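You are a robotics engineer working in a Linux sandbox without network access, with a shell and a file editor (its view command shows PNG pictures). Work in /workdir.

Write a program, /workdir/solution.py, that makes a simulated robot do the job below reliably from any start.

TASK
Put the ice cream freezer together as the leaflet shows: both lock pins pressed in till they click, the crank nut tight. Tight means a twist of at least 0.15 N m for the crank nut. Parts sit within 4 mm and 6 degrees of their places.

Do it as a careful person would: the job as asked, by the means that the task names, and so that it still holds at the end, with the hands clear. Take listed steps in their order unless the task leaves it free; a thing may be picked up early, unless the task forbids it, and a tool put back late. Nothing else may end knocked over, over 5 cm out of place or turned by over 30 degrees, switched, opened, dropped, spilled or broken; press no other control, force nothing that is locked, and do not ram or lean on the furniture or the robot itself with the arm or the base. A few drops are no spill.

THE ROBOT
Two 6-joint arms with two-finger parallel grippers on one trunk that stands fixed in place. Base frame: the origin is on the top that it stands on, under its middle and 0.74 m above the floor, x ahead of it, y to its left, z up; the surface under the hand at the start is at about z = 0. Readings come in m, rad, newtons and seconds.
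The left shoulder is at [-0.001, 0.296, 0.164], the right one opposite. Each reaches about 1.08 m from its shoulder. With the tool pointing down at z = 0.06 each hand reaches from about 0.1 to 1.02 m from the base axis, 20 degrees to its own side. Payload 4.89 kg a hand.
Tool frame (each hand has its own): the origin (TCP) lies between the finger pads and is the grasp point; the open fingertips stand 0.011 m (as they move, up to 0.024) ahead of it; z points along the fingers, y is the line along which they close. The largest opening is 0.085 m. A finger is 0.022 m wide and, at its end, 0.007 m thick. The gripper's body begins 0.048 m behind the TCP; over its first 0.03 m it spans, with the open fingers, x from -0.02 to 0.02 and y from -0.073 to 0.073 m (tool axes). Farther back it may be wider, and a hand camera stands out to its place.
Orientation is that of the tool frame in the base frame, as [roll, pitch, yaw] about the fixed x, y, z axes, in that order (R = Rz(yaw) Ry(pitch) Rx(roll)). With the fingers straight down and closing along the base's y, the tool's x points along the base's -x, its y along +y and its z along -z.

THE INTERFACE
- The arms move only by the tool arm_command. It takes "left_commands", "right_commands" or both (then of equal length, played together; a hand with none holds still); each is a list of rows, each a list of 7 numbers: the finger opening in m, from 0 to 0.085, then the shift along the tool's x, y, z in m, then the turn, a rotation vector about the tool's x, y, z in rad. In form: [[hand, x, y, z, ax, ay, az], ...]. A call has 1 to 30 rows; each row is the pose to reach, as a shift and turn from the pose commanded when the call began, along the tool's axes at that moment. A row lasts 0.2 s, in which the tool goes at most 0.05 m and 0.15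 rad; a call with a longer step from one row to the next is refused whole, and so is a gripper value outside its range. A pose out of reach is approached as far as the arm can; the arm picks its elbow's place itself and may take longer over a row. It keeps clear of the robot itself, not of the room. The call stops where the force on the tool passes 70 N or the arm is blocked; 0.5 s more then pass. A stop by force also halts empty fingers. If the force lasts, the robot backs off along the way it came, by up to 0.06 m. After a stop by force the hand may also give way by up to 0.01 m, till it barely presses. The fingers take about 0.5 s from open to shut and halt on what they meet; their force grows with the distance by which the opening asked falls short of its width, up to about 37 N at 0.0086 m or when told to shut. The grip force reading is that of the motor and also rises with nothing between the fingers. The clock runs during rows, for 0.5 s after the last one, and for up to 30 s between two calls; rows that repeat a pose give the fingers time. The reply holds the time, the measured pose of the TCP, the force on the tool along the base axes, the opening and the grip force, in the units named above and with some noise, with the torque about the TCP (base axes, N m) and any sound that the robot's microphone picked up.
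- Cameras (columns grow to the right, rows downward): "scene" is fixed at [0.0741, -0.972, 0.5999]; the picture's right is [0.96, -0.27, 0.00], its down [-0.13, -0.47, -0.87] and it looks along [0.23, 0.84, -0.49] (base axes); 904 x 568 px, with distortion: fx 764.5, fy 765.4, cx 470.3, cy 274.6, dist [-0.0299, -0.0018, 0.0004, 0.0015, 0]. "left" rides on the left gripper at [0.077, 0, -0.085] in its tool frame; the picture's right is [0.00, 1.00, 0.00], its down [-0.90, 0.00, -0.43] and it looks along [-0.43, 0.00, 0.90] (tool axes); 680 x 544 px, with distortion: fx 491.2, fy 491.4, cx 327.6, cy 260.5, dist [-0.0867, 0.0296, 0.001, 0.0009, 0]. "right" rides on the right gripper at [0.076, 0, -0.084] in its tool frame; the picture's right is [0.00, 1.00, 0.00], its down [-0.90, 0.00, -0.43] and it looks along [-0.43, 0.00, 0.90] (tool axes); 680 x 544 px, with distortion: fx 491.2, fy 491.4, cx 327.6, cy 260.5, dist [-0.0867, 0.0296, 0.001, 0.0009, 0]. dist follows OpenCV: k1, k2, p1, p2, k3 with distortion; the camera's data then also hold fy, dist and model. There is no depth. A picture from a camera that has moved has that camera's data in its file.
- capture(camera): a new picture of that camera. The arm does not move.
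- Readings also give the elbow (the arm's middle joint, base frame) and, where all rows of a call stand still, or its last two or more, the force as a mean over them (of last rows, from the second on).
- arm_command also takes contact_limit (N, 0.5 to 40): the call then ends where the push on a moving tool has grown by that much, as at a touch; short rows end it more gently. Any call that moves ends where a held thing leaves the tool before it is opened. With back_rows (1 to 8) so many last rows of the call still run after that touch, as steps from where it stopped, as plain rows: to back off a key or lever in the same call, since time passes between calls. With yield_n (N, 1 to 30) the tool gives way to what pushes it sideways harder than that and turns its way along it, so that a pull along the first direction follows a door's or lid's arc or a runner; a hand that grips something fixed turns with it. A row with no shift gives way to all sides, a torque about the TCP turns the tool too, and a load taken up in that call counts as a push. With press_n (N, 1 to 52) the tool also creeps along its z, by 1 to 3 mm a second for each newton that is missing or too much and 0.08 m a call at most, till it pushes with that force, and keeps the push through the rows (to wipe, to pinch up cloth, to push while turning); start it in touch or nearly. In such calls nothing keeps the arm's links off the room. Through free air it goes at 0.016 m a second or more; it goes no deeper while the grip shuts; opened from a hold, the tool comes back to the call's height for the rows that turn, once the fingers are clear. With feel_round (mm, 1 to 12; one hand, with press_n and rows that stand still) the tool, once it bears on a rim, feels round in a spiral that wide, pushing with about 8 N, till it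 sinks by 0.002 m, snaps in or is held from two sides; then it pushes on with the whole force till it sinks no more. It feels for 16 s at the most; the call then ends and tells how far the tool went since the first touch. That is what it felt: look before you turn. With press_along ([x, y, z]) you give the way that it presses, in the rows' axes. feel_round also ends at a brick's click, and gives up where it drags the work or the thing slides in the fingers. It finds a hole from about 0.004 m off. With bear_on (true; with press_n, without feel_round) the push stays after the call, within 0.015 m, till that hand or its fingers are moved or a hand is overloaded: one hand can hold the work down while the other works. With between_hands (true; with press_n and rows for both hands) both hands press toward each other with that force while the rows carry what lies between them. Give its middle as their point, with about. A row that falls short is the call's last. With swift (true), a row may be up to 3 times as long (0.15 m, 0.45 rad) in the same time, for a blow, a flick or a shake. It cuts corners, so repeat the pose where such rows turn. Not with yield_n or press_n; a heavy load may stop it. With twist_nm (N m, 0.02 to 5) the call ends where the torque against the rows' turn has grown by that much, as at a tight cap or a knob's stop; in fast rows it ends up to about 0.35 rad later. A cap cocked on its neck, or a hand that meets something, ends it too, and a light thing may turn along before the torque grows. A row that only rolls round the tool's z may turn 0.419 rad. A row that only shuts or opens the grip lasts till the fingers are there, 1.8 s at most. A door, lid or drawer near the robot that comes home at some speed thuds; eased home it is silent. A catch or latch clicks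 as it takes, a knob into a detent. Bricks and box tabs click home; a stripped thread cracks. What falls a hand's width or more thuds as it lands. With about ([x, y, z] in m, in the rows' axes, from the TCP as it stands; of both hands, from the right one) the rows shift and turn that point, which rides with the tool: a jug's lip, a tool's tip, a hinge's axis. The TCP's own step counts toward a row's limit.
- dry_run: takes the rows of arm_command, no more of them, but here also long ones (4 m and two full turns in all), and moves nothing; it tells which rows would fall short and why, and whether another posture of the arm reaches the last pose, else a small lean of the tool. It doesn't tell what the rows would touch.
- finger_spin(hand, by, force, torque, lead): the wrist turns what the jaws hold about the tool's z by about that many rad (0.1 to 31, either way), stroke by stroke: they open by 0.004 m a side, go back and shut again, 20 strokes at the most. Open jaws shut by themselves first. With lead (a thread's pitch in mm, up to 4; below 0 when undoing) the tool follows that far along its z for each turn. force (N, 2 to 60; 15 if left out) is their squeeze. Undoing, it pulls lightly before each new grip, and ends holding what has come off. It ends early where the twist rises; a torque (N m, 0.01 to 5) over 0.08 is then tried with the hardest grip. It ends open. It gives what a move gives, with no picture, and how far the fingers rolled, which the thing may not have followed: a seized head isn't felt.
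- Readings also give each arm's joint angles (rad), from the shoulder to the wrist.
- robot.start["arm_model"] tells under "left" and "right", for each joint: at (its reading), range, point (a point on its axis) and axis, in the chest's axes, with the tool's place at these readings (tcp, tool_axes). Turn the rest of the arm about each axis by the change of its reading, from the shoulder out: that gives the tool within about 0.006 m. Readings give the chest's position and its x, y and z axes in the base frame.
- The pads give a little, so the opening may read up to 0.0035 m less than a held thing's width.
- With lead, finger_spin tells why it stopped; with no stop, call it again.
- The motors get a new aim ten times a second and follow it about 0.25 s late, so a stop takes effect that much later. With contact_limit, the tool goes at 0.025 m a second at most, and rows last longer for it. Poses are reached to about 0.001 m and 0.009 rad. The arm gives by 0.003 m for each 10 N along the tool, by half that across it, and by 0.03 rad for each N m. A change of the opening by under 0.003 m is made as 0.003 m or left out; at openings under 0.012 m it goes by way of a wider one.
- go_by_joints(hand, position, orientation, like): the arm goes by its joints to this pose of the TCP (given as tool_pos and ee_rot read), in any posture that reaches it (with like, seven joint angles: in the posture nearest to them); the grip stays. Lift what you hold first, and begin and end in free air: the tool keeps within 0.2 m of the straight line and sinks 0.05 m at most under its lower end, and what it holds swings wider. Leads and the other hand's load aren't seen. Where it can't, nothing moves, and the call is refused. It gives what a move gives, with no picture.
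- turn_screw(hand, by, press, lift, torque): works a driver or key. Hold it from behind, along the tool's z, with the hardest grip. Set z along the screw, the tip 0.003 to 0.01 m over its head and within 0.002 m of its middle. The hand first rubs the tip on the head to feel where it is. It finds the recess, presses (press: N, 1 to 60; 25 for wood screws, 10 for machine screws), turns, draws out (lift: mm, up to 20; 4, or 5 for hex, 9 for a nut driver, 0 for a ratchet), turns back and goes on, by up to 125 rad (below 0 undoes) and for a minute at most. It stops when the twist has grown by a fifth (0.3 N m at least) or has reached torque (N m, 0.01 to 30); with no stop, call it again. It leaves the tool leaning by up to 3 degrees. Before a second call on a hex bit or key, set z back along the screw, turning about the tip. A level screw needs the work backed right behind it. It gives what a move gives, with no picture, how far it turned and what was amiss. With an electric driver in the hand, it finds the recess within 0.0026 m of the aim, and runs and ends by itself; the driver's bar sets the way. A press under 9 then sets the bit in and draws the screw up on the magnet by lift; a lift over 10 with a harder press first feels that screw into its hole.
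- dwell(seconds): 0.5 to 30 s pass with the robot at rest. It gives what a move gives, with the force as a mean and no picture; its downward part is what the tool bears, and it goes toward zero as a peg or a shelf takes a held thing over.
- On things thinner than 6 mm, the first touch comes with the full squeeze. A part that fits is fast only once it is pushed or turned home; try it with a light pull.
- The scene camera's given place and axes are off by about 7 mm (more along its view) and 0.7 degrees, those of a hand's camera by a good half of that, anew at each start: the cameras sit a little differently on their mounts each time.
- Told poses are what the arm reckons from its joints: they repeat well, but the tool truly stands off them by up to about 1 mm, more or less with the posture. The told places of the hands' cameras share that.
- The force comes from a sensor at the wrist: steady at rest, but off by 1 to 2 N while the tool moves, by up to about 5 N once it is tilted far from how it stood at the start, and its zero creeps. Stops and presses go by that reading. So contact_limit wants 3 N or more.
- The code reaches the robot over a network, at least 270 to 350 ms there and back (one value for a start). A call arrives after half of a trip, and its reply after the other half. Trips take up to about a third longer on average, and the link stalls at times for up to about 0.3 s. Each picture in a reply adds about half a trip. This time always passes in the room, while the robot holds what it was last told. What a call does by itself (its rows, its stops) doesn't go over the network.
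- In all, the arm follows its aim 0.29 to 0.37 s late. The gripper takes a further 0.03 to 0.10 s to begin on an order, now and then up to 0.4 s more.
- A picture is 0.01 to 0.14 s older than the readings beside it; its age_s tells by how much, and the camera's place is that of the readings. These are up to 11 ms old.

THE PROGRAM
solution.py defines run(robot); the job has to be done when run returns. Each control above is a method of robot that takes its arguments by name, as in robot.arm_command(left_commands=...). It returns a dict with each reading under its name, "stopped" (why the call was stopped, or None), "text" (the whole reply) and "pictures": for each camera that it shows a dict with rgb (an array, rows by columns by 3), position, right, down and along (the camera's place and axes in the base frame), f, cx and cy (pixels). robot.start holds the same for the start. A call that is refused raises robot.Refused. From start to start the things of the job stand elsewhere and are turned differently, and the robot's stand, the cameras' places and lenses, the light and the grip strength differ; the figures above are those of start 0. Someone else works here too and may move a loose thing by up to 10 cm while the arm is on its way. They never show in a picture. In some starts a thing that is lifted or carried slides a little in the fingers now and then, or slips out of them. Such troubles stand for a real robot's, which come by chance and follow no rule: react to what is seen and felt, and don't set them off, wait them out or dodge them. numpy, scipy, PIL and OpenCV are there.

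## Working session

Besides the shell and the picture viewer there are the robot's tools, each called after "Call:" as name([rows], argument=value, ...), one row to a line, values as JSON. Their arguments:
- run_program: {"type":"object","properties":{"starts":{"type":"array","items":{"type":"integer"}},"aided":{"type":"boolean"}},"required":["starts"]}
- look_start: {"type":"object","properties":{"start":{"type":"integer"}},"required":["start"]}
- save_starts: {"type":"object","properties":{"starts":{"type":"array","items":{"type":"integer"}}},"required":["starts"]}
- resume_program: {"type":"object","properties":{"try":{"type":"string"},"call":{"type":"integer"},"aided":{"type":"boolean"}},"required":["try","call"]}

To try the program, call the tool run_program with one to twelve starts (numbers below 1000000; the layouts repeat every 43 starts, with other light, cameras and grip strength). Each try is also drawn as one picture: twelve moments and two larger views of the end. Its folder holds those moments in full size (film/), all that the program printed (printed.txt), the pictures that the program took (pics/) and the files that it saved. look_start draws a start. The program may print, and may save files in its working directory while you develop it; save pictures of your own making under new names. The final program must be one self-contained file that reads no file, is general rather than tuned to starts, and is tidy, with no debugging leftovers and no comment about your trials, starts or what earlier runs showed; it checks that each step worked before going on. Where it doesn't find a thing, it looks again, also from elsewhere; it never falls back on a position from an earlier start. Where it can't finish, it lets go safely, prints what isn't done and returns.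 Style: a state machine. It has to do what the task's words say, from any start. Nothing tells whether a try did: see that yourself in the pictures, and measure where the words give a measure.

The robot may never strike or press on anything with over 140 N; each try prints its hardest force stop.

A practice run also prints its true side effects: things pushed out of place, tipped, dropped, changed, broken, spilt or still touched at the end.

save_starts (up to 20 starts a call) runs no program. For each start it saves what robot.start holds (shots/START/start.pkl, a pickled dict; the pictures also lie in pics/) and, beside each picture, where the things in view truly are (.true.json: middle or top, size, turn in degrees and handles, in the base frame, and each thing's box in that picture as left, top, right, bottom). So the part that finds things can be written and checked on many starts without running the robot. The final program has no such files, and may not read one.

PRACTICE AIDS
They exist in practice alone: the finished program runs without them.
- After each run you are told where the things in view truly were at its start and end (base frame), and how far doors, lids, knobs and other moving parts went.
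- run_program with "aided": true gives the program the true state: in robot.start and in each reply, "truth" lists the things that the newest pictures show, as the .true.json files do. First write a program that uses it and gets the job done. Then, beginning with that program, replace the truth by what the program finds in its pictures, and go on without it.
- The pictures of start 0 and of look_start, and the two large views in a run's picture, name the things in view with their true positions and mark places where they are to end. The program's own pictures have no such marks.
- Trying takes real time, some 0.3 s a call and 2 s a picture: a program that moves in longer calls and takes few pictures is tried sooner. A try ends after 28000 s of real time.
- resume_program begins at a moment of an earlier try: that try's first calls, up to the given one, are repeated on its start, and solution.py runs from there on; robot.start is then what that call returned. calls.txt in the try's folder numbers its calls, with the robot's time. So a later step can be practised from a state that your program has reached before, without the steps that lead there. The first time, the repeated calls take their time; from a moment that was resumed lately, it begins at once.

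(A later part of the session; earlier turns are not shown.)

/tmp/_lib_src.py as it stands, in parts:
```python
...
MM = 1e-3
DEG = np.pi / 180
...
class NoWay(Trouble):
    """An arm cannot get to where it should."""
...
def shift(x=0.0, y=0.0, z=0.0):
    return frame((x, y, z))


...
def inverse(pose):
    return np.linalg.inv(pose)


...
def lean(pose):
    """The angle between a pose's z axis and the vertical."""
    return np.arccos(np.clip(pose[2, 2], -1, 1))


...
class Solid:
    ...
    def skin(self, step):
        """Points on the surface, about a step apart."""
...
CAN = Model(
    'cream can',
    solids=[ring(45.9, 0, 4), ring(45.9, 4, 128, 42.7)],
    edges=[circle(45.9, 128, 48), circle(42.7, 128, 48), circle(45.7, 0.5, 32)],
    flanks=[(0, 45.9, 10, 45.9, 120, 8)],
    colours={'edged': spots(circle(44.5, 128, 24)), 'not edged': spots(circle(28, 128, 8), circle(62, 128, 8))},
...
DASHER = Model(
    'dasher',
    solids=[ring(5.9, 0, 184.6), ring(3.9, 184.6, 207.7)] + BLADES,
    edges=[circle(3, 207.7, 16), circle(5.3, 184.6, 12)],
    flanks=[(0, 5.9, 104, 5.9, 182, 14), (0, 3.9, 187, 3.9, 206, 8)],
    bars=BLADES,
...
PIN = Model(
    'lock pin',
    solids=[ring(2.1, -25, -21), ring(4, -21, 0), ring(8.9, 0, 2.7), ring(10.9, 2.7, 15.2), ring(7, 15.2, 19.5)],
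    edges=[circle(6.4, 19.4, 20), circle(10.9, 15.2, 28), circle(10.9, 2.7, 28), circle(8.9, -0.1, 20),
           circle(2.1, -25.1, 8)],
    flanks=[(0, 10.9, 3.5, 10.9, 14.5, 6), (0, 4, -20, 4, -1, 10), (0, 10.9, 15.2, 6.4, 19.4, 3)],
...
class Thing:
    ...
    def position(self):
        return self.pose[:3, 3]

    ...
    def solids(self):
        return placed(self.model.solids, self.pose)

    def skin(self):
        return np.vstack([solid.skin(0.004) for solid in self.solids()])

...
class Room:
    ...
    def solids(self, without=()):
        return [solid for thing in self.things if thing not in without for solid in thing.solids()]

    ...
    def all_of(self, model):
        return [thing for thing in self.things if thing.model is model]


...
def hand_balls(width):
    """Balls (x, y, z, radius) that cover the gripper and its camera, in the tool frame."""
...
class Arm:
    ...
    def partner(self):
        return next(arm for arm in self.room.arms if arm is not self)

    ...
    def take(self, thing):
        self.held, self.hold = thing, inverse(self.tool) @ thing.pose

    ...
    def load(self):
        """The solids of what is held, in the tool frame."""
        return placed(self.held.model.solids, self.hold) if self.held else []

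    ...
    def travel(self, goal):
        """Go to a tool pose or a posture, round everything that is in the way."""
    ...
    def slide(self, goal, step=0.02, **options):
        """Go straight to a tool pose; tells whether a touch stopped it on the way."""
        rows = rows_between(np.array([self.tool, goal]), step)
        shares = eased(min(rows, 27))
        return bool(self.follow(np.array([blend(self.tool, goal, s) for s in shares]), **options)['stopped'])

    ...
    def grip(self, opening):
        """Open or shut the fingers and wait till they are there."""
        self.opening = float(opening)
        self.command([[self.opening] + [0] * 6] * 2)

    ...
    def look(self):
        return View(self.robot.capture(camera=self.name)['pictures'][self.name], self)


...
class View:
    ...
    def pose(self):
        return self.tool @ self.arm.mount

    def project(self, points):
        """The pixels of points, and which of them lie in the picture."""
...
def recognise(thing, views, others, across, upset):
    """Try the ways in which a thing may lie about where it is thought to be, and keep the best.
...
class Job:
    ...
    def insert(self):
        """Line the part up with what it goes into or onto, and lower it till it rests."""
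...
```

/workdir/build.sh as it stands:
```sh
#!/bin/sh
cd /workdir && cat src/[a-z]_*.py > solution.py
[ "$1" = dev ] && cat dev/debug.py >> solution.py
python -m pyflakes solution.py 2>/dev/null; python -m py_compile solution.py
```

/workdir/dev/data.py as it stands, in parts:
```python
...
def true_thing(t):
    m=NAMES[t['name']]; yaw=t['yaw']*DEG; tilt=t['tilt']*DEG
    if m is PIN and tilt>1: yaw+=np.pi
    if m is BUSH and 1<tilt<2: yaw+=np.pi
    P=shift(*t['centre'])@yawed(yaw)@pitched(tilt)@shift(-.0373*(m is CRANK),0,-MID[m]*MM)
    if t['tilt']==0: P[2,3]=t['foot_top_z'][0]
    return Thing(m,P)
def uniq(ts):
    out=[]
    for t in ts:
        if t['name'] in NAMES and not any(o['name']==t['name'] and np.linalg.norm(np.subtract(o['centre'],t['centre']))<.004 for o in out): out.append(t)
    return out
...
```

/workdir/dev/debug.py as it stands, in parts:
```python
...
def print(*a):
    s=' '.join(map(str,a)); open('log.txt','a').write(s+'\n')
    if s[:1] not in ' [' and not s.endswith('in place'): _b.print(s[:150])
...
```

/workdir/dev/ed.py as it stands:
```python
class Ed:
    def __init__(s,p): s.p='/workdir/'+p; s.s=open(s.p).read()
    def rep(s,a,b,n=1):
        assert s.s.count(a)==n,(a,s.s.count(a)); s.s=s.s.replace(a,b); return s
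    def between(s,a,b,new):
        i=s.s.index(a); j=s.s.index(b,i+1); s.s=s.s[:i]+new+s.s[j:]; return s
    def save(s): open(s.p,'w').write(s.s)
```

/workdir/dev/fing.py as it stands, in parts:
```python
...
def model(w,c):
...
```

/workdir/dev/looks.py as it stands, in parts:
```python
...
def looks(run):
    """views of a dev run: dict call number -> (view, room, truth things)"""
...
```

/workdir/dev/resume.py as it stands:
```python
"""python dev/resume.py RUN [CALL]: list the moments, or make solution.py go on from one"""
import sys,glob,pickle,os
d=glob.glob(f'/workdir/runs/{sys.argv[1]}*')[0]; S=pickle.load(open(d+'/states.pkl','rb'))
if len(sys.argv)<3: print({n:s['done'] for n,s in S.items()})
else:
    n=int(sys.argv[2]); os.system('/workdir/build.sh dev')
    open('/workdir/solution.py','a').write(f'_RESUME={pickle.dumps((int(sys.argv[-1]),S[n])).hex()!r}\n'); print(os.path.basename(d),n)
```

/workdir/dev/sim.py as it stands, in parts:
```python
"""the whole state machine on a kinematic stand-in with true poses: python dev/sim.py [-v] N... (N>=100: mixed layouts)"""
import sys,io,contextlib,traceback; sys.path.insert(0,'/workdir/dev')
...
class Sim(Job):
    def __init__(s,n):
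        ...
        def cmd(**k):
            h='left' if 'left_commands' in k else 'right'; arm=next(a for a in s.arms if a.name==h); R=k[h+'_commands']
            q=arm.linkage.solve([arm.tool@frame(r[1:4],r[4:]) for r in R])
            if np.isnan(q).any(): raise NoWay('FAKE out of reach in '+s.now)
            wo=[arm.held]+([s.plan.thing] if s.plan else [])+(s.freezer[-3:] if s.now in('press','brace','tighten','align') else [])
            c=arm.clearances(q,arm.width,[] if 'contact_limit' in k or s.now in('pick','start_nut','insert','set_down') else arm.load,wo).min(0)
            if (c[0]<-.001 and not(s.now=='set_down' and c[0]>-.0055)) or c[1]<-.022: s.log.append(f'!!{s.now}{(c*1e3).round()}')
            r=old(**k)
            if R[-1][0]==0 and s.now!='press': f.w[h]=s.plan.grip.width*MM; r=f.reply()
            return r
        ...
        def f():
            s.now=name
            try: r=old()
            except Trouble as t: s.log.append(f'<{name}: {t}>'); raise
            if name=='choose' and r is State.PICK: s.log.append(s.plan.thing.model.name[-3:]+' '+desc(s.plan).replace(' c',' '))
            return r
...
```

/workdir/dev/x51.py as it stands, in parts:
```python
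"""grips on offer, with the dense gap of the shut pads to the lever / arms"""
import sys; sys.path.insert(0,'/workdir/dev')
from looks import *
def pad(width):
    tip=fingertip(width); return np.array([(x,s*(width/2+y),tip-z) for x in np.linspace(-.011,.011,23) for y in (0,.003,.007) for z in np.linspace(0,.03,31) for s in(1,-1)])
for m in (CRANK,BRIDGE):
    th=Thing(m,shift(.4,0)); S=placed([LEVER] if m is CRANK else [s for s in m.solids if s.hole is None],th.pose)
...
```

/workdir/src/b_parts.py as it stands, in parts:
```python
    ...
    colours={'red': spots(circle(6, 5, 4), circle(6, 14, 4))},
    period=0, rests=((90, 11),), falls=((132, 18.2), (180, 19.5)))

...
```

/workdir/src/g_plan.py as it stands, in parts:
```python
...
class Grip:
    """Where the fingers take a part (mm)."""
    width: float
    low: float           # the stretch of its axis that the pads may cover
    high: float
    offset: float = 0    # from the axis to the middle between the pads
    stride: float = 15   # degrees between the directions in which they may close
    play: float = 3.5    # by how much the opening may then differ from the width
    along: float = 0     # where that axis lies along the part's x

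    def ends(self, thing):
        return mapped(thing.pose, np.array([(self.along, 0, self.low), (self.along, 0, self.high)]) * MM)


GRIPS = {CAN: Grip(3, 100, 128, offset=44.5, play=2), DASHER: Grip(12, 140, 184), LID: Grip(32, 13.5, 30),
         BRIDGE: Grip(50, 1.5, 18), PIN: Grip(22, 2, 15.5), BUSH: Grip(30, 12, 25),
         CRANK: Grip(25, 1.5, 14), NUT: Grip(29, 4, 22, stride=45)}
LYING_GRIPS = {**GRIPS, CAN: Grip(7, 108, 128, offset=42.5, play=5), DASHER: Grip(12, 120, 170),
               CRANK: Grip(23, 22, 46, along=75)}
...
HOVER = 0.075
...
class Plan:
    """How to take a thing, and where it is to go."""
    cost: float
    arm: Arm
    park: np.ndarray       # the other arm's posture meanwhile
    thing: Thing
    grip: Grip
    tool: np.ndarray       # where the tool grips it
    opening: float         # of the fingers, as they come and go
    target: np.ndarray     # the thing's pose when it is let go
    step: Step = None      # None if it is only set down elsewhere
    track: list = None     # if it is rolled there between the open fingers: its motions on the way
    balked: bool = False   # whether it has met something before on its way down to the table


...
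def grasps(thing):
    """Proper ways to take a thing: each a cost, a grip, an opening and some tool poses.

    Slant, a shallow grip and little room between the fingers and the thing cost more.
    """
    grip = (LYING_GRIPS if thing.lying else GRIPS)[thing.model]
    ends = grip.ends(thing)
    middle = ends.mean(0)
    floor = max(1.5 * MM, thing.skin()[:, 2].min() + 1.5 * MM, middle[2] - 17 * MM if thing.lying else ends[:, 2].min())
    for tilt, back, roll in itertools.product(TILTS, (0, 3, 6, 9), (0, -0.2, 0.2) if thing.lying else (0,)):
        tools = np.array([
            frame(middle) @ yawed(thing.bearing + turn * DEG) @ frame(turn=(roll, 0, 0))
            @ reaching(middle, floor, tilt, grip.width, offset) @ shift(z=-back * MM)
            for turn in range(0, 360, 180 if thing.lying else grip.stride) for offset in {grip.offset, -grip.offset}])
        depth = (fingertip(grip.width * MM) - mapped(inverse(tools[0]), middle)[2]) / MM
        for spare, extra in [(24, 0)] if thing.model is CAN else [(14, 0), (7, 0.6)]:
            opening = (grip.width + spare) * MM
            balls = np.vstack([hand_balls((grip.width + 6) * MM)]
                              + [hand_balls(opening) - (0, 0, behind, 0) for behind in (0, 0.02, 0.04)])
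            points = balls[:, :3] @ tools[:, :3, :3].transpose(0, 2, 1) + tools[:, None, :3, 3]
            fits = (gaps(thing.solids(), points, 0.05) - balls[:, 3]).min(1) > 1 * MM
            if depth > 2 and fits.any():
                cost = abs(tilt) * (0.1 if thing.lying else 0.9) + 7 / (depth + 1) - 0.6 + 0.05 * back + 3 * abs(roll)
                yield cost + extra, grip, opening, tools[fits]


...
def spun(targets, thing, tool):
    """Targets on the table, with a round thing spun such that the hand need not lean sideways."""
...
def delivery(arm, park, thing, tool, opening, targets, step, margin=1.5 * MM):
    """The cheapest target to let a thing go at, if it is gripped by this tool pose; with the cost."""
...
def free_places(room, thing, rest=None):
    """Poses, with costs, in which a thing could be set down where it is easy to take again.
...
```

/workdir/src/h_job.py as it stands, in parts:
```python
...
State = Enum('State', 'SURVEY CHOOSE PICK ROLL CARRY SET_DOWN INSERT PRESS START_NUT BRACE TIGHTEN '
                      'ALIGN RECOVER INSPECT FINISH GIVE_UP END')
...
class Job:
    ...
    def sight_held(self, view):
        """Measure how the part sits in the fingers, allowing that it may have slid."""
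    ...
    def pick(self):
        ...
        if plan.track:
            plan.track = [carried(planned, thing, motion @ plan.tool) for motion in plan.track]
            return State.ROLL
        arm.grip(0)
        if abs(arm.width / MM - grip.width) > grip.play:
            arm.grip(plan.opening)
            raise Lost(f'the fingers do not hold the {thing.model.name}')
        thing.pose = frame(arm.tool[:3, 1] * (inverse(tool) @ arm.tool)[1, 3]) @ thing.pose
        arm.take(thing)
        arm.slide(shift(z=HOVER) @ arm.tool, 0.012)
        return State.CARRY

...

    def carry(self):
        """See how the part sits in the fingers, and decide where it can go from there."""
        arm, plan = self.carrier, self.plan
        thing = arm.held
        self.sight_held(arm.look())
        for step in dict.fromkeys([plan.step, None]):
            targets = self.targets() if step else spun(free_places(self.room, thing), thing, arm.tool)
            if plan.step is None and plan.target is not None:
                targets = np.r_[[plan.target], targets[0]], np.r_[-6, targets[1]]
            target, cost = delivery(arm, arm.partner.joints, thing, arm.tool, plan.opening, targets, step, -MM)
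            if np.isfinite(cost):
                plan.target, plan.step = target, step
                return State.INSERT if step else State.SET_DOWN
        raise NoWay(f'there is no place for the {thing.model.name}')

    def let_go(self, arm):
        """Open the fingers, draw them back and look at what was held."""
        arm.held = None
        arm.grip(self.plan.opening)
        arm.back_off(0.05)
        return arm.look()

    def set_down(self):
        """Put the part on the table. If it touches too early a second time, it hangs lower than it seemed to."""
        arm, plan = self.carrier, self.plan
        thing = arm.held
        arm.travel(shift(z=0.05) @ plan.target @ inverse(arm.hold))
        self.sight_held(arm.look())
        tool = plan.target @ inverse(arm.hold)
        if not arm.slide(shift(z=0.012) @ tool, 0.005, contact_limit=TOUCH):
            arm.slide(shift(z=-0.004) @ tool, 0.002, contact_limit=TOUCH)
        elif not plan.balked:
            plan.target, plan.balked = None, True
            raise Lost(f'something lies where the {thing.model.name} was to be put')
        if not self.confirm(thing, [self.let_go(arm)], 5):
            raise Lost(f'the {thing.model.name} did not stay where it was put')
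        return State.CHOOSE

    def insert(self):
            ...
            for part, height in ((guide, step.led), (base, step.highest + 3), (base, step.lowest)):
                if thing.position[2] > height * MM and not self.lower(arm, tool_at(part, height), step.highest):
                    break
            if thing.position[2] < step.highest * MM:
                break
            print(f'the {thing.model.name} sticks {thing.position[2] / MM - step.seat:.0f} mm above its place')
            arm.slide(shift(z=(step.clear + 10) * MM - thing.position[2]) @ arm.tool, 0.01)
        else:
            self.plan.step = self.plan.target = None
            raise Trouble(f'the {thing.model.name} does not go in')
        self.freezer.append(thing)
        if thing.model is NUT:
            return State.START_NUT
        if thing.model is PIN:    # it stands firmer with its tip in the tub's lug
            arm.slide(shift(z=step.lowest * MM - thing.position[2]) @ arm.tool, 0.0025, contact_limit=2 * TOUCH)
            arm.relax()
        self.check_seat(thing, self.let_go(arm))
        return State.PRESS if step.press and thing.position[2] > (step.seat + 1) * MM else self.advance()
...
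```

```bash
cd /workdir && export OMP_NUM_THREADS=1 OPENBLAS_NUM_THREADS=1; python - <<'E'
import sys; sys.path.insert(0,'dev')
from ed import Ed
Ed('src/g_plan.py').rep("""    along: float = 0     # where that axis lies along the part's x
""","""    along: float = 0     # where that axis lies along the part's x
    snug: float = 2.6    # till the opening is this near to the width, the fingers must touch nothing
""").rep("GRIPS = {CAN: Grip(3, 100, 128, offset=44.5, play=2), DASHER","GRIPS = {CAN: Grip(3, 100, 128, offset=44.5, play=2, snug=6), DASHER"
).rep("CAN: Grip(7, 108, 128, offset=42.5, play=5), DASHER","CAN: Grip(7, 108, 128, offset=42.5, play=5, snug=6), DASHER"
).rep("hand_balls((grip.width + 6) * MM)","hand_balls((grip.width + grip.snug) * MM)").save()
E
./build.sh dev; python dev/x51.py; cat dev/t_plan.py | head -60; cat dev/data.py | head -40
```

```text
crank -45 low1 c1.4 0:5.2 15:2.5 30:-0.2
crank -30 low1 c1.5 0:4.9 15:2.1 165:2.2
crank -15 low2 c1.0 0:4.7 15:0.8 165:1.8
crank 0 low2 c0.4 0:4.7 15:1.4 165:1.4
crank 0 low5 c1.2 0:4.7 15:1.4 165:1.4
crank 15 low2 c1.0 0:4.7 15:1.8 165:0.8
crank 30 low2 c1.5 0:5.0 15:2.2 165:2.1
crank 45 low2 c1.4 150:-0.2 165:2.5
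crank 60 low2 c1.3 165:2.2
crank 60 low3 c2.0 150:0.8 165:3.6
bridge -45 low1 c1.1 15:5.5 30:0.4 150:0.4 165:5.5
bridge -45 low4 c2.1 0:11.3 15:5.5 30:0.4 150:0.4 165:5.5
bridge -30 low1 c1.0 0:10.3 15:4.3 30:-0.6 150:-0.6 165:4.3
bridge -30 low4 c2.3 0:11.5 15:5.7 30:0.6 150:0.6 165:5.7
bridge -15 low1 c0.6 0:11.1 15:4.7 165:4.7
bridge -15 low4 c1.6 0:11.6 15:5.0 165:5.0
bridge 0 low2 c0.2 0:12.7 15:6.0 30:0.2 150:0.2 165:6.0
bridge 0 low5 c0.7 0:12.7 15:6.0 30:0.2 150:0.2 165:6.0
bridge 0 low8 c1.9 0:12.7 15:6.0 30:0.2 150:0.2 165:6.0
bridge 15 low2 c0.6 0:11.1 15:4.7 165:4.7
bridge 15 low4 c1.6 0:11.6 15:5.0 165:5.0
bridge 30 low2 c1.0 0:10.3 15:4.3 30:-0.6 150:-0.6 165:4.3
bridge 30 low4 c2.3 0:11.5 15:5.7 30:0.6 150:0.6 165:5.7
bridge 45 low2 c1.1 0:11.3 15:5.5 30:0.4 150:0.4 165:5.5
bridge 45 low4 c2.1 0:11.3 15:5.5 30:0.4 150:0.4 165:5.5
bridge 60 low2 c1.2 0:9.5 15:4.1 30:-0.6 150:-0.6 165:4.1
bridge 60 low3 c1.7 0:9.5 15:4.1 165:4.1
cream can (0, 0) 192; cream can (90, 46) 48; dasher (0, 0) 1536; dasher (100, 38.2, 60) 176; dasher (100, 38.2, -60) 176; dasher (100, 41, 90) 200; dasher (100, 41, 0) 194; lid (0, 0) 816; bridge (0, 0) 296; lock pin (90, 11) 216; lock pin (132, 18.2) 172; lock pin (180, 19.5) 480; bush (0, 0) 480; bush (180, 23) 192; bush (69, 8.7) 324; bush (90, 15) 300; crank (0, 0) 108; crank (90, 12.6, 90) 226; crank (90, 12.6, -90) 226; crank nut (0, 0) 272; crank nut (68, 8) 276; crank nut (90, 14.1) 300; crank nut (180, 24) 272; import sys; sys.path.insert(0,'/workdir/dev')
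from data import *
def layout(n):
    ts=truth(n)
    if n in SETS: ts=ts+pickle.load(open(SETS[n],'rb'))[2]
    return [true_thing(t) for t in uniq(ts)]
def desc(p):
    if p is None: return 'NONE'
    if p.track: return f'{p.arm.name[0]}*ROLL{(p.track[-1]@p.tool-p.tool)[:2,3].round(2)}{turn_of(p.track[-1])[2]/DEG:.0f} c{p.cost:.1f}'
    end=p.target@inverse(p.thing.pose)@p.tool
    tl=lambda T: round(np.arctan2(T[2,0],-T[2,2])/DEG)
    return f"{p.arm.name[0]}{'' if p.step else '*'+'E'*(p.grip not in (GRIPS[p.thing.model],LYING_GRIPS[p.thing.model]))}{tl(p.tool)}>{tl(end)} c{p.cost:.1f}"+(f" p{p.park[0]}" if abs(p.park[0]+.3)>.4 else '')
if __name__=='__main__':
  for n in ([int(a) for a in sys.argv[1:]] or range(33)):
    f=Fake(n); room=Room(); room.unseen=[]; room.left_wall=700; L=Arm(f,'left',room); R=Arm(f,'right',room); room.things=layout(n); tub=room.all_of(TUB)[0]; done=[]; line=[]; t0=time.time()
    for a in (L,R): f.q[a.name]=a.parks()[0]; a.read(f.reply())
    for st in STEPS:
        T=[t for t in room.all_of(st.model) if t not in done]
        if not T: 
            th=Thing(st.model,np.eye(4)); room.things.append(th); line.append('-')
        else:
            th=T[0]; turns=range(0,360,180 if st.model is BRIDGE else 20)
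            P=np.array([tub.pose@shift(st.along*MM,0,max(st.seat,st.lowest)*MM)@yawed(k*DEG) for k in turns])
            p=plan_move(room,th,(P,np.zeros(len(P))),st,0,[]); d=desc(p)
            if p is None or p.cost>4: d+='/'+desc(plan_regrasp(room,th,(P,np.zeros(len(P))),st,0,[]))
            line.append(st.model.name[-3:]+' '+d)
        th.pose=tub.pose@shift(st.along*MM,0,st.seat*MM); done.append(th)
    t1=time.time(); cr=room.all_of(CRANK)[0]; br=[]
    for k in range(0,360,30):
        cr.pose=shift(*tub.position[:2],.205)@yawed(k*DEG); b=bracing(room,cr); br.append('--' if b[1] is None else b[1].name[0]+f'{b[0]:.0f}')
    line.append(' '.join(br)+f' {time.time()-t1:.0f}s')
    print(n,f'{time.time()-t0:.0f}s',' | '.join(line),flush=True)
import sys,time,glob; sys.path.insert(0,'/workdir/dev')
from fake import *
from grid import grid
from truth import truth
np.set_printoptions(precision=2,suppress=True,linewidth=160)
NAMES={'freezer tub':TUB,'cream can':CAN,'dasher':DASHER,'can lid':LID,'freezer bridge':BRIDGE,'bearing bush':BUSH,'lock pin':PIN,'freezer crank':CRANK,'crank nut':NUT,'leaflet':LEAFLET,'pin holder':HOLDER}
MID={TUB:93.5,CAN:64,DASHER:104,LID:15,BRIDGE:9,BUSH:11.5,PIN:-2.5,CRANK:26,NUT:12,LEAFLET:133,HOLDER:15}
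def true_thing(t):
    m=NAMES[t['name']]; yaw=t['yaw']*DEG; tilt=t['tilt']*DEG
    if m is PIN and tilt>1: yaw+=np.pi
    if m is BUSH and 1<tilt<2: yaw+=np.pi
    P=shift(*t['centre'])@yawed(yaw)@pitched(tilt)@shift(-.0373*(m is CRANK),0,-MID[m]*MM)
    if t['tilt']==0: P[2,3]=t['foot_top_z'][0]
    return Thing(m,P)
def uniq(ts):
    out=[]
    for t in ts:
        if t['name'] in NAMES and not any(o['name']==t['name'] and np.linalg.norm(np.subtract(o['centre'],t['centre']))<.004 for o in out): out.append(t)
    return out
SETS={int(f.split('start')[1].split('/')[0]):f for f in sorted(glob.glob('/workdir/runs/*/survey.pkl')) if '/023_' not in f}
class Rb: pass
def load(n,cal=True):
    out,st,tr=pickle.load(open(SETS[n],'rb')); rb=Rb(); rb.start=st; room=Room(); A={h:Arm(rb,h,room) for h in('left','right')}
    first={h:View(st['pictures'][h],A[h]) for h in A}; views=[]
    for h,pic,r in out:
        for a in A.values(): a.read(r)
        views.append(View(pic,A[h]))
    ms=[calibrate(a,[v for v in views if v.arm is a]+[first[h]]) for h,a in A.items()] if cal else None
    return room,views,[true_thing(t) for t in uniq(tr)],ms,(out,st)
def draw(view,things,others=(),k=1,col=(0,0,255),im=None):
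    if im is None: im=cv2.resize(view.image[...,::-1].astype(np.uint8),None,fx=k,fy=k,interpolation=cv2.INTER_CUBIC)
    sol=list(others)+[s for t in things for s in t.solids()]
    for t in things:
        p,_=t.outline(view.pose[:3,3]); p=p[view.shows(p,sol)]
        for u in view.project(p)[0]: cv2.circle(im,tuple(((u+.5)*k-.5).round().astype(int)),1,col,-1)
    return im
```

```bash
cd /workdir && export OMP_NUM_THREADS=1 OPENBLAS_NUM_THREADS=1; python - <<'E'
import sys; sys.path.insert(0,'dev')
from ed import Ed
Ed('src/h_job.py').between("    def carry(self):","    def let_go(self, arm):",'''    def carry(self):
        """See how the part sits in the fingers, and decide where it can go from there.

        If it has swung too far to be put down level, it goes down as it was gripped and the table rights it.
        """
        arm, plan = self.carrier, self.plan
        thing = arm.held
        self.sight_held(arm.look())
        for step, hold in [(plan.step, arm.hold)] * bool(plan.step) + [(None, arm.hold), (None, plan.hold)]:
            tool, rest = thing.pose @ inverse(hold), Thing(thing.model, plan.tool @ hold).rest
            targets = self.targets() if step else spun(free_places(self.room, thing, rest), thing, tool)
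            if plan.step is None and plan.target is not None:
                targets = np.r_[[plan.target], targets[0]], np.r_[-6, targets[1]]
            target, cost = delivery(arm, arm.partner.joints, thing, tool, plan.opening, targets, step, -MM)
            if np.isfinite(cost):
                plan.target, plan.step = target @ inverse(hold) @ arm.hold, step
                plan.balked |= hold is not arm.hold
                return State.INSERT if step else State.SET_DOWN
        raise NoWay(f'there is no place for the {thing.model.name}')

''').rep("""        arm.take(thing)
        arm.slide(shift(z=HOVER)""","""        arm.take(thing)
        plan.hold = arm.hold
        arm.slide(shift(z=HOVER)""").rep("""        arm.travel(shift(z=0.05) @ plan.target @ inverse(arm.hold))
""","""        lowest = Thing(thing.model, plan.target).skin()[:, 2].min()
        arm.travel(shift(z=0.05 - lowest) @ plan.target @ inverse(arm.hold))
""").rep("""            self.plan.step = self.plan.target = None
            self.carry()""","""            self.plan = replace(self.plan, step=None, target=None, balked=True)
            self.carry()""").save()
Ed('src/g_plan.py').rep("""    balked: bool = False   # whether it has met something before on its way down to the table
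""","""    hold: np.ndarray = None    # its pose in the tool frame as it was gripped
    balked: bool = False       # whether it is known to touch early on its way down to the table
""").save()
E
sed -n '/def between/,/save/p' dev/ed.py; sed -n '/def carry/,/def insert/p' src/h_job.py; ./build.sh dev
cat > dev/x52.py <<'E'
import sys; sys.path.insert(0,'/workdir/dev')
from looks import *
V=looks('053_start33'); ims=[]
for n in (326,329,333):
    v=V[n]; t=min([t for t in v.truth if t.model is PIN],key=lambda t:np.linalg.norm(t.position[:2]-(.51,-.2))); print(t.pose.round(3),lean(t.pose)/DEG)
    c=v.project(t.position[None])[0][0].astype(int); r=90
    im=cv2.copyMakeBorder(cv2.imread(v.file),r,r,r,r,0)[c[1]:c[1]+2*r,c[0]:c[0]+2*r]; ims.append(cv2.resize(im,None,fx=2.5,fy=2.5))
cv2.imwrite('/tmp/p33.png',np.hstack(ims))
E
python dev/x52.py
```

```text
    def between(s,a,b,new):
        i=s.s.index(a); j=s.s.index(b,i+1); s.s=s.s[:i]+new+s.s[j:]; return s
    def save(s): open(s.p,'w').write(s.s)
    def carry(self):
        """See how the part sits in the fingers, and decide where it can go from there.

        If it has swung too far to be put down level, it goes down as it was gripped and the table rights it.
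        """
        arm, plan = self.carrier, self.plan
        thing = arm.held
        self.sight_held(arm.look())
        for step, hold in [(plan.step, arm.hold)] * bool(plan.step) + [(None, arm.hold), (None, plan.hold)]:
            tool, rest = thing.pose @ inverse(hold), Thing(thing.model, plan.tool @ hold).rest
            targets = self.targets() if step else spun(free_places(self.room, thing, rest), thing, tool)
            if plan.step is None and plan.target is not None:
                targets = np.r_[[plan.target], targets[0]], np.r_[-6, targets[1]]
            target, cost = delivery(arm, arm.partner.joints, thing, tool, plan.opening, targets, step, -MM)
            if np.isfinite(cost):
                plan.target, plan.step = target @ inverse(hold) @ arm.hold, step
                plan.balked |= hold is not arm.hold
                return State.INSERT if step else State.SET_DOWN
        raise NoWay(f'there is no place for the {thing.model.name}')

    def let_go(self, arm):
        """Open the fingers, draw them back and look at what was held."""
        arm.held = None
        arm.grip(self.plan.opening)
        arm.back_off(0.05)
        return arm.look()

    def set_down(self):
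        """Put the part on the table. If it touches too early a second time, it hangs lower than it seemed to."""
        arm, plan = self.carrier, self.plan
        thing = arm.held
        lowest = Thing(thing.model, plan.target).skin()[:, 2].min()
        arm.travel(shift(z=0.05 - lowest) @ plan.target @ inverse(arm.hold))
        self.sight_held(arm.look())
        tool = plan.target @ inverse(arm.hold)
        if not arm.slide(shift(z=0.012) @ tool, 0.005, contact_limit=TOUCH):
            arm.slide(shift(z=-0.004) @ tool, 0.002, contact_limit=TOUCH)
        elif not plan.balked:
            plan.target, plan.balked = None, True
            raise Lost(f'something lies where the {thing.model.name} was to be put')
        if not self.confirm(thing, [self.let_go(arm)], 5):
            raise Lost(f'the {thing.model.name} did not stay where it was put')
        return State.CHOOSE

    def insert(self):
[[ 0.25  0.44  0.86  0.51]
 [-0.12  0.9  -0.42 -0.2 ]
 [-0.96  0.    0.28  0.01]
 [ 0.    0.    0.    1.  ]] 74.0
[[ 0.25  0.44  0.86  0.51]
 [-0.12  0.9  -0.42 -0.2 ]
 [-0.96  0.    0.28  0.01]
 [ 0.    0.    0.    1.  ]] 74.0
[[ 0.25  0.44  0.86  0.51]
 [-0.12  0.9  -0.42 -0.2 ]
 [-0.96  0.    0.28  0.01]
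 [ 0.    0.    0.    1.  ]] 74.0
```

View /tmp/p33.png

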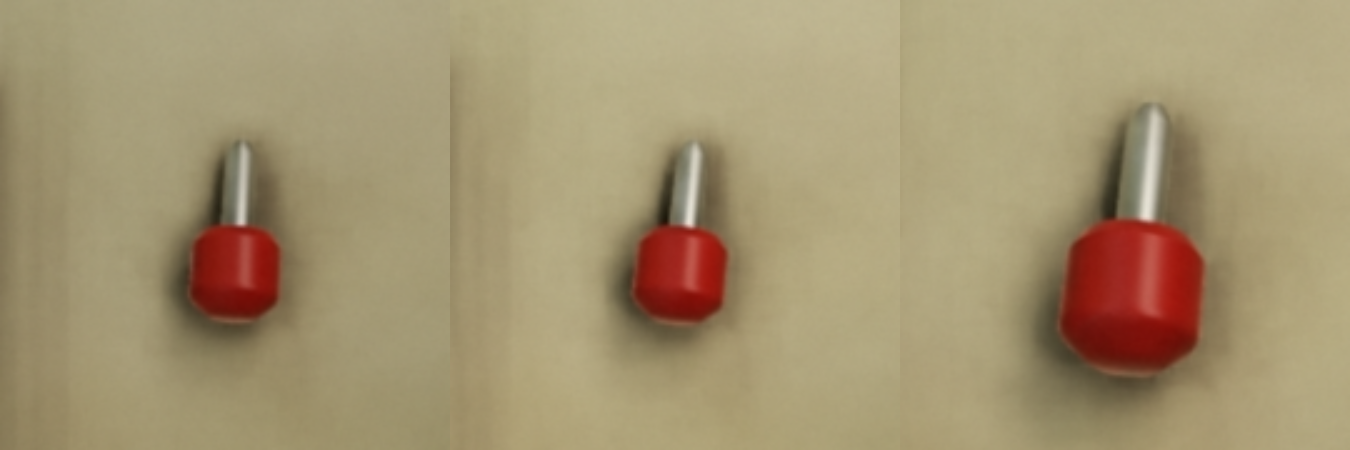

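```bash
cd /workdir && export OMP_NUM_THREADS=1 OPENBLAS_NUM_THREADS=1; python - <<'E'
import sys; sys.path.insert(0,'dev')
from ed import Ed
Ed('src/b_parts.py').rep("falls=((132, 18.2), (180, 19.5))","falls=((74, 9.7), (132, 18.2), (180, 19.5))").save()
E
./build.sh dev
cat > dev/x53.py <<'E'
"""pins on the table, recognised as if upset"""
import sys,re,collections; sys.path.insert(0,'/workdir/dev')
from looks import *
C=collections.Counter()
for run in sys.argv[1:]:
    V=looks(run); d=min(glob.glob(f"/workdir/runs/{run}*"),key=len)
    for l in open(d+'/log.txt'):
        m=re.match(r' +#(\d+) confirm +pin:',l)
        if not m or int(m[1]) not in V: continue
        v=V[int(m[1])]; T=[t for t in v.truth if t.model is PIN and t.position[2]<.05]
        pairs=[(np.linalg.norm((a.position-b.position)[:2]),a,b) for a in v.room.all_of(PIN) for b in T]
        pairs=[p for p in pairs if p[0]<.012]
        if not pairs: continue
        _,a,b=min(pairs,key=lambda p:np.linalg.norm(p[1].position-v.tool[:3,3]))
        was=a.rest[0]; mt=recognise(a,[v],v.room.solids([a]),3,True); k=(round(lean(b.pose)/DEG),was,a.rest[0]); C[k]+=1
        if k!=(90,90,90): print(run,m[1],k,round(mt.trust,2),((a.position-b.position)*1e3).round(1))
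print(C)
E
(python dev/x53.py 053_start33 051_start138 051_start146 051_start92 051_start74 051_start130 051_start133 > /tmp/a.txt 2>&1 &); python dev/x53.py 051_start134 051_start140 051_start145 051_start149 051_start152 051_start158 053_start36 053_start41; sleep 8; cat /tmp/a.txt
```

```text
Counter({(90, 90, 90): 56})
053_start33 326 (74, 90, 74) 0.52 [-1.2  3.  -0.6]
053_start33 329 (74, 132, 132) 0.49 [-0.5  4.7  7.9]
053_start33 333 (74, 132, 74) 0.51 [-1.8  3.1 -0.8]
Counter({(90, 90, 90): 64, (74, 90, 74): 1, (74, 132, 132): 1, (74, 132, 74): 1})
```

Call:
save_starts(starts=[33,34,35,36,37,38,39,40,41,42])

```text
shots/33: start.pkl, pics/000_scene.true.json, pics/000_right.true.json, pics/000_left.true.json
shots/34: start.pkl, pics/000_scene.true.json, pics/000_right.true.json, pics/000_left.true.json
shots/35: start.pkl, pics/000_scene.true.json, pics/000_right.true.json, pics/000_left.true.json
shots/36: start.pkl, pics/000_scene.true.json, pics/000_right.true.json, pics/000_left.true.json
shots/37: start.pkl, pics/000_scene.true.json, pics/000_right.true.json, pics/000_left.true.json
shots/38: start.pkl, pics/000_scene.true.json, pics/000_right.true.json, pics/000_left.true.json
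shots/39: start.pkl, pics/000_scene.true.json, pics/000_right.true.json, pics/000_left.true.json
shots/40: start.pkl, pics/000_scene.true.json, pics/000_right.true.json, pics/000_left.true.json
shots/41: start.pkl, pics/000_scene.true.json, pics/000_right.true.json, pics/000_left.true.json
shots/42: start.pkl, pics/000_scene.true.json, pics/000_right.true.json, pics/000_left.true.json
```

```bash
cd /workdir && export OMP_NUM_THREADS=1 OPENBLAS_NUM_THREADS=1; python - <<'E'
import sys; sys.path.insert(0,'dev')
from ed import Ed
Ed('dev/t_plan.py').rep("""    return [true_thing(t) for t in uniq(ts)]
""","""    for f in sorted(glob.glob('/workdir/runs/05*/looks.pkl')):
        if int(f.split('start')[1].split('/')[0])%43==n and not os.path.exists(f[:-9]+'resumed'):
            L=pickle.load(open(f,'rb'))[1]
            if L and L[0]['n']<12: ts=ts+[t for l in L[:6] for t in l['truth']]; break
    return [true_thing(t) for t in uniq(ts)]
""").rep("from data import *","from data import *\nimport os").save()
Ed('dev/sim.py').rep("            if R[-1][0]==0 and s.now!='press'","            if R[-1][0]==0 and s.now!='press'").save()
E
(python dev/sim.py $(seq 42 -2 0) > /tmp/s0.txt 2>&1 &) ; (python dev/sim.py $(seq 41 -2 1) > /tmp/s1.txt 2>&1 &); sleep 570; cat /tmp/s0.txt /tmp/s1.txt | sort -n | cut -c1-220
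```

```text
1 ok 36s pin r*-15>-15 4.2 | pin r*15>15 5.3 | 3
2 ok 19s pin r60>-30 3.6 | 3
3 ok 23s pin r*0>0 2.9 | ank r60>60 4.0 | 3
4 ok 49s pin r*0>0 3.6 | ush l*60>-30 6.8 | 3
5 ok 19s pin r60>-30 5.3 | 3
6 ok 33s ush r*30>30 2.2 | pin r*0>0 3.8 | nut r*-30>-30 2.6 | 3
7 ok 14s - | 3
8 ok 26s ush r*0>0 1.0 | pin r*45>45 4.0 | - | 3
9 ok 34s pin r*-15>-15 3.4 | pin r*30>30 6.1 | nut r*-30>-30 2.7 | 3
10 ok 19s 3
11 ok 23s pin l30>-60 3.8 | pin r*45>45 5.7 | 3
12 ok 19s 3
13 ok 29s pin l*0>0 4.1 | nut r*15>15 1.9 | -57
14 ok 19s 3
15 ok 27s pin r*0>0 2.6 | pin r*-15>-15 3.2 | ank r-30>-30 3.8 | 3
16 ok 30s pin r*15>15 3.0 | <pick: the left arm finds no clear way> | nut r*30>30 2.4 | 3
17 ok 55s pin l30>-60 3.8 | ush r*60>-30 6.1 | 3
18 ok 41s pin r*0>0 3.9 | pin r*60>60 5.4 | nut r*15>15 1.9 | 3
19 ok 30s pin r*-30>-30 3.8 | ush r*-15>54 3.0 | 3
20 ok 32s pin r*15>15 2.9 | ush r*E0>0 6.4 | nut r*30>30 2.3 | 3
21 ok 24s pin r*60>60 5.2 | nut r*15>15 1.7 | 3
22 ok 16s 3
23 ok 26s pin r*E0>0 6.8 | 3
24 ok 24s ush r*0>0 0.9 | pin r*0>0 4.9 | 3
25 ok 19s 3
26 ok 28s pin r*0>0 3.6 | pin r*-30>-30 4.6 | 3
27 ok 21s pin r*0>0 3.0 | 3
28 ok 24s ush r*0>0 1.0 | pin r*0>0 3.6 | 3
29 ok 32s pin r*0>0 4.0 | pin r*-15>-15 6.2 | 3
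30 ok 35s pin r*0>0 3.9 | 3
31 ok 31s pin r*0>0 3.0 | ush r*60>-30 5.9 | 3
32 ok 17s pin r30>-60 3.8 | 3
33 ok 24s pin r*0>0 3.9 | nut r*15>15 1.9 | 3
34 ok 25s - | !!pick[-1. 19.] | pin l*15>15 6.6 | nut r*30>30 2.3 | 3
35 ok 16s - | pin r*15>15 3.0 | - | -
36 ok 36s pin r30>-60 3.6 | pin r*E-29>-2 10.0 | 3
37 ok 25s pin r*0>0 3.2 | nut r*15>15 1.7 | 3
38 ok 19s ush r*0>0 1.1 | pin r*-15>-15 3.0 | 3
39 ok 13s - | - | 3
40 ok 35s ush r*0>0 1.1 | pin r*15>15 3.4 | pin l60>-30 5.7 | nut l*30>30 2.7 | 3
41 ok 29s pin r*-15>-15 4.5 | ank r60>60 5.2 | -57
42 ok 17s - | pin r*15>15 3.1 | 3
```

```bash
cd /workdir; grep "^0 " /tmp/s0.txt; pgrep -af sim.py; python dev/resume.py 053_start41 394 && echo "GRIPS[CRANK]=replace(GRIPS[CRANK],snug=6)" >> solution.py; tail -c 200 solution.py
```

```text
0 ok 22s ush r*0>0 1.3 | pin l*-15>-15 3.9 | 3
053_start41 394
50bf386fca4a0f60dbbfd10ac14fc4ecec3fd8c23d94a888b4bf000000000000000000000000000000000000000000000000000000000000f03f94749462473fa26e978d4fdf3c8694657586942e'
GRIPS[CRANK]=replace(GRIPS[CRANK],snug=6)
```

Call:
resume_program(try="053_start41", call=394, aided=true)

```text
start 41: the program ran to its end; ended at 1002 s after 234 calls; force stops 0; side effects: none; picture: runs/056_start41/film.png
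truly, at the start (base frame, m): freezer tub middle [0.253, 0.085, 0.094], turned 177.0 degrees; cream can middle [0.469, 0.014, 0.064], turned -171.0 degrees; dasher middle [0.497, 0.477, 0.104], turned 70.0 degrees; can lid middle [0.371, 0.302, 0.015], turned 20.0 degrees; freezer bridge middle [0.493, -0.209, 0.009], turned 82.0 degrees; bearing bush middle [0.29, -0.416, 0.012], turned 126.0 degrees; lock pin middle [0.26, -0.086, 0.011], turned -111.0 degrees; lock pin middle [0.512, -0.358, 0.011], turned -5.0 degrees; crank nut middle [0.314, -0.088, 0.012], turned -139.0 degrees; leaflet middle [0.683, 0.026, 0.133], turned -91.0 degrees; pin holder middle [0.375, -0.23, 0.015], turned -90.0 degrees
truly, at the end (base frame, m): freezer tub middle [0.253, 0.085, 0.094], turned 177.0 degrees; cream can middle [0.253, 0.084, 0.08], turned -175.0 degrees; can lid middle [0.253, 0.084, 0.15], turned -24.0 degrees; freezer bridge middle [0.253, 0.085, 0.185], turned -3.0 degrees; bearing bush middle [0.254, 0.084, 0.192], turned 163.0 degrees; freezer crank middle [0.275, 0.054, 0.231], turned -55.0 degrees; lock pin middle [0.353, 0.08, 0.186], turned 63.0 degrees; lock pin middle [0.153, 0.09, 0.186], turned 37.0 degrees; crank nut middle [0.254, 0.084, 0.231], turned -138.0 degrees
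crank nut: tightened with 0.30 N m
The freezer is put together.
```

```bash
cd /workdir && touch runs/056_start41/resumed; head -40 runs/056_start41/log.txt | cut -c1-230
```

```text
[choose #397-397 t0 cpu4] crank r 60>60 c4.5 at [ 0.13  -0.285 -0.   ]
   #402 confirm rank:(0.6,0.1,0.2) t0.0/0 y-0.1 0.75/74
   #406 confirm rank:(-0.0,-0.2,-0.5) t0.0/0 y-0.3 0.79/113
[pick #397-415 t632 cpu0] 
   #416 sight_held rank:(-0.4,-0.1,-1.9) t38.3/38 y12.9 0.25/97 0.32/98 0.31/107 0.31/98 0.28/102 0.29/92 0.76/107 0.23/92 0.78/107 d[-2.   0.3 -2.2] r[  5.5 -38.   -1.1]
[carry #415-416 t632 cpu2] crank r* 60>60 c4.5 at [ 0.132 -0.284  0.074]
   #419 sight_held rank:(-0.1,0.5,-1.4) t37.6/38 y13.1 0.77/107 0.77/107 0.77/107 0.77/107 0.77/107 0.76/107 0.77/107 0.34/107 0.30/42 d[-0.  0. -0.] r[0.2 0.1 0. ]
   #423 r {'contact_limit': 5} z24.4 F[-1.3, 0.8, -1.5] Tz-0.12 w0.0248  row 11 (right hand): touch; the comm
   #427 confirm rank:(-0.1,-0.0,-0.3) t0.0/0 y0.4 0.71/112
[set_down #416-427 t652 cpu0] 
[choose #427-427 t652 cpu2] crank r 0>0 c1.7 at [ 0.43  -0.496 -0.   ]
   #430 confirm rank:(-0.0,-0.1,0.3) t0.0/0 y0.4 0.71/93
   #434 confirm rank:(0.0,-0.2,-0.9) t0.0/0 y0.4 0.73/100
[pick #427-441 t673 cpu0] 
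   #442 sight_held rank:(0.2,0.1,-0.8) t0.3/0 y-0.2 0.75/95 0.75/96 0.75/96 0.67/97 0.75/95 0.75/95 0.71/97 0.60/98 0.42/96 0.41/85 d[ 0.2 -0.2 -0.2] r[ 0.2 -0.1 -0.4]
[carry #441-442 t673 cpu2] crank r 0>1 c1.7 at [ 0.429 -0.496  0.074]
   #447 sight_freezer tub:(0.0,0.6,0.8) t0.0/0 y0.3 sher:(0.2,0.4,1.1) t0.2/0 y0.2 0.59/300 0.80/47
   #450 sight_held rank:(-0.2,0.4,-0.9) t0.4/1 y0.5 0.76/96 0.76/96 0.76/96 0.63/98 0.76/95 0.76/96 0.70/97 0.72/96 0.61/97 0.41/95 d[ 0.1  0.  -0.2] r[ 0.  0. -0.]
   #450 sight_freezer tub:(-0.2,0.5,-0.0) t0.0/0 y0.4 sher:(0.1,0.2,0.3) t0.2/0 y0.4 0.63/526 0.80/61
   #460 r {'contact_limit': 6} z230.7 F[0.5, 0.0, 0.9] Tz0.02 w0.026  row 6 (right hand): touch; the comma
   #464 check_seat rank:(-0.5,2.5,2.6) t0.4/5 y0.5 z204.8 0.65/90 disp1.9
crank: in place
[insert #442-464 t706 cpu1] 
[choose #464-464 t706 cpu0] crank nut r 0>0 c0.7 at [ 0.315 -0.088  0.   ]
   #469 confirm  nut:(0.5,-0.0,-0.3) t0.0/0 0.93/104
   #475 confirm  nut:(1.0,0.2,-1.0) t0.0/0 0.87/95
[pick #464-483 t733 cpu0] 
   #484 sight_held  nut:(0.3,0.6,-0.6) t0.3/0 0.75/99 0.75/99 0.75/99 0.75/99 0.23/101 0.75/99 0.75/99 0.75/99 0.54/87 0.42/104 0.55/86 d[ 0.3  0.  -0.3] r[-0.1 -0.3 -0.1]
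[carry #483-484 t733 cpu0] crank nut r 0>0 c0.7 at [ 0.314 -0.088  0.074]
   #489 sight_freezer tub:(-0.2,0.8,0.5) t0.0/0 y0.4 sher:(0.2,0.1,0.8) t0.1/0 y0.3 0.60/406 0.78/32
   #492 sight_held  nut:(-0.1,0.6,0.4) t0.5/0 0.76/99 0.76/99 0.76/99 0.76/99 0.29/101 0.76/99 0.76/99 0.76/99 0.54/88 0.39/100 0.58/87 d[ 0.2  0.  -0.2] r[-0.1 -0.1  0. ]
   #492 sight_freezer tub:(-0.2,0.7,0.2) t0.0/0 y0.4 sher:(0.2,-0.0,0.5) t0.2/0 y0.3 0.60/810 0.76/57
   #502 r {'contact_limit': 6} z253.5 F[0.6, -0.6, 1.1] Tz0.03 w0.0295  row 6 (right hand): touch; the comma
[insert #484-502 t756 cpu1] 
   #503 r {'press_n': 11, 'twist_nm': 0.16} z252.8 F[-0.4, -1.6, 9.9] Tz0.02 w0.0295  
[start_nut #502-508 t766 cpu0] 
   #511 sight_crank rank:(0.5,-0.3,1.2) t3.9/4 y-0.0  nut:(-0.1,-0.2,1.3) t0.1/0 z227.3 0.71/103
[brace #508-523 t792 cpu1] 
   #537 l {'press_n': 11, 'twist_nm': 0.16} z247.1 F[1.9, 1.2, 13.0] Tz0.02 w0.0293  
   #541 l {'press_n': 11, 'twist_nm': 0.16} z247.1 F[1.4, 0.9, 11.0] Tz0.02 w0.0293  
```

```bash
cd /workdir && ./build.sh dev && tail -c 100 solution.py && awk 'length>120' src/*.py
```

```text
ue]; old=j.survey
    j.survey=lambda: State.CHOOSE if first and first.pop() else old()
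    j.run()
```

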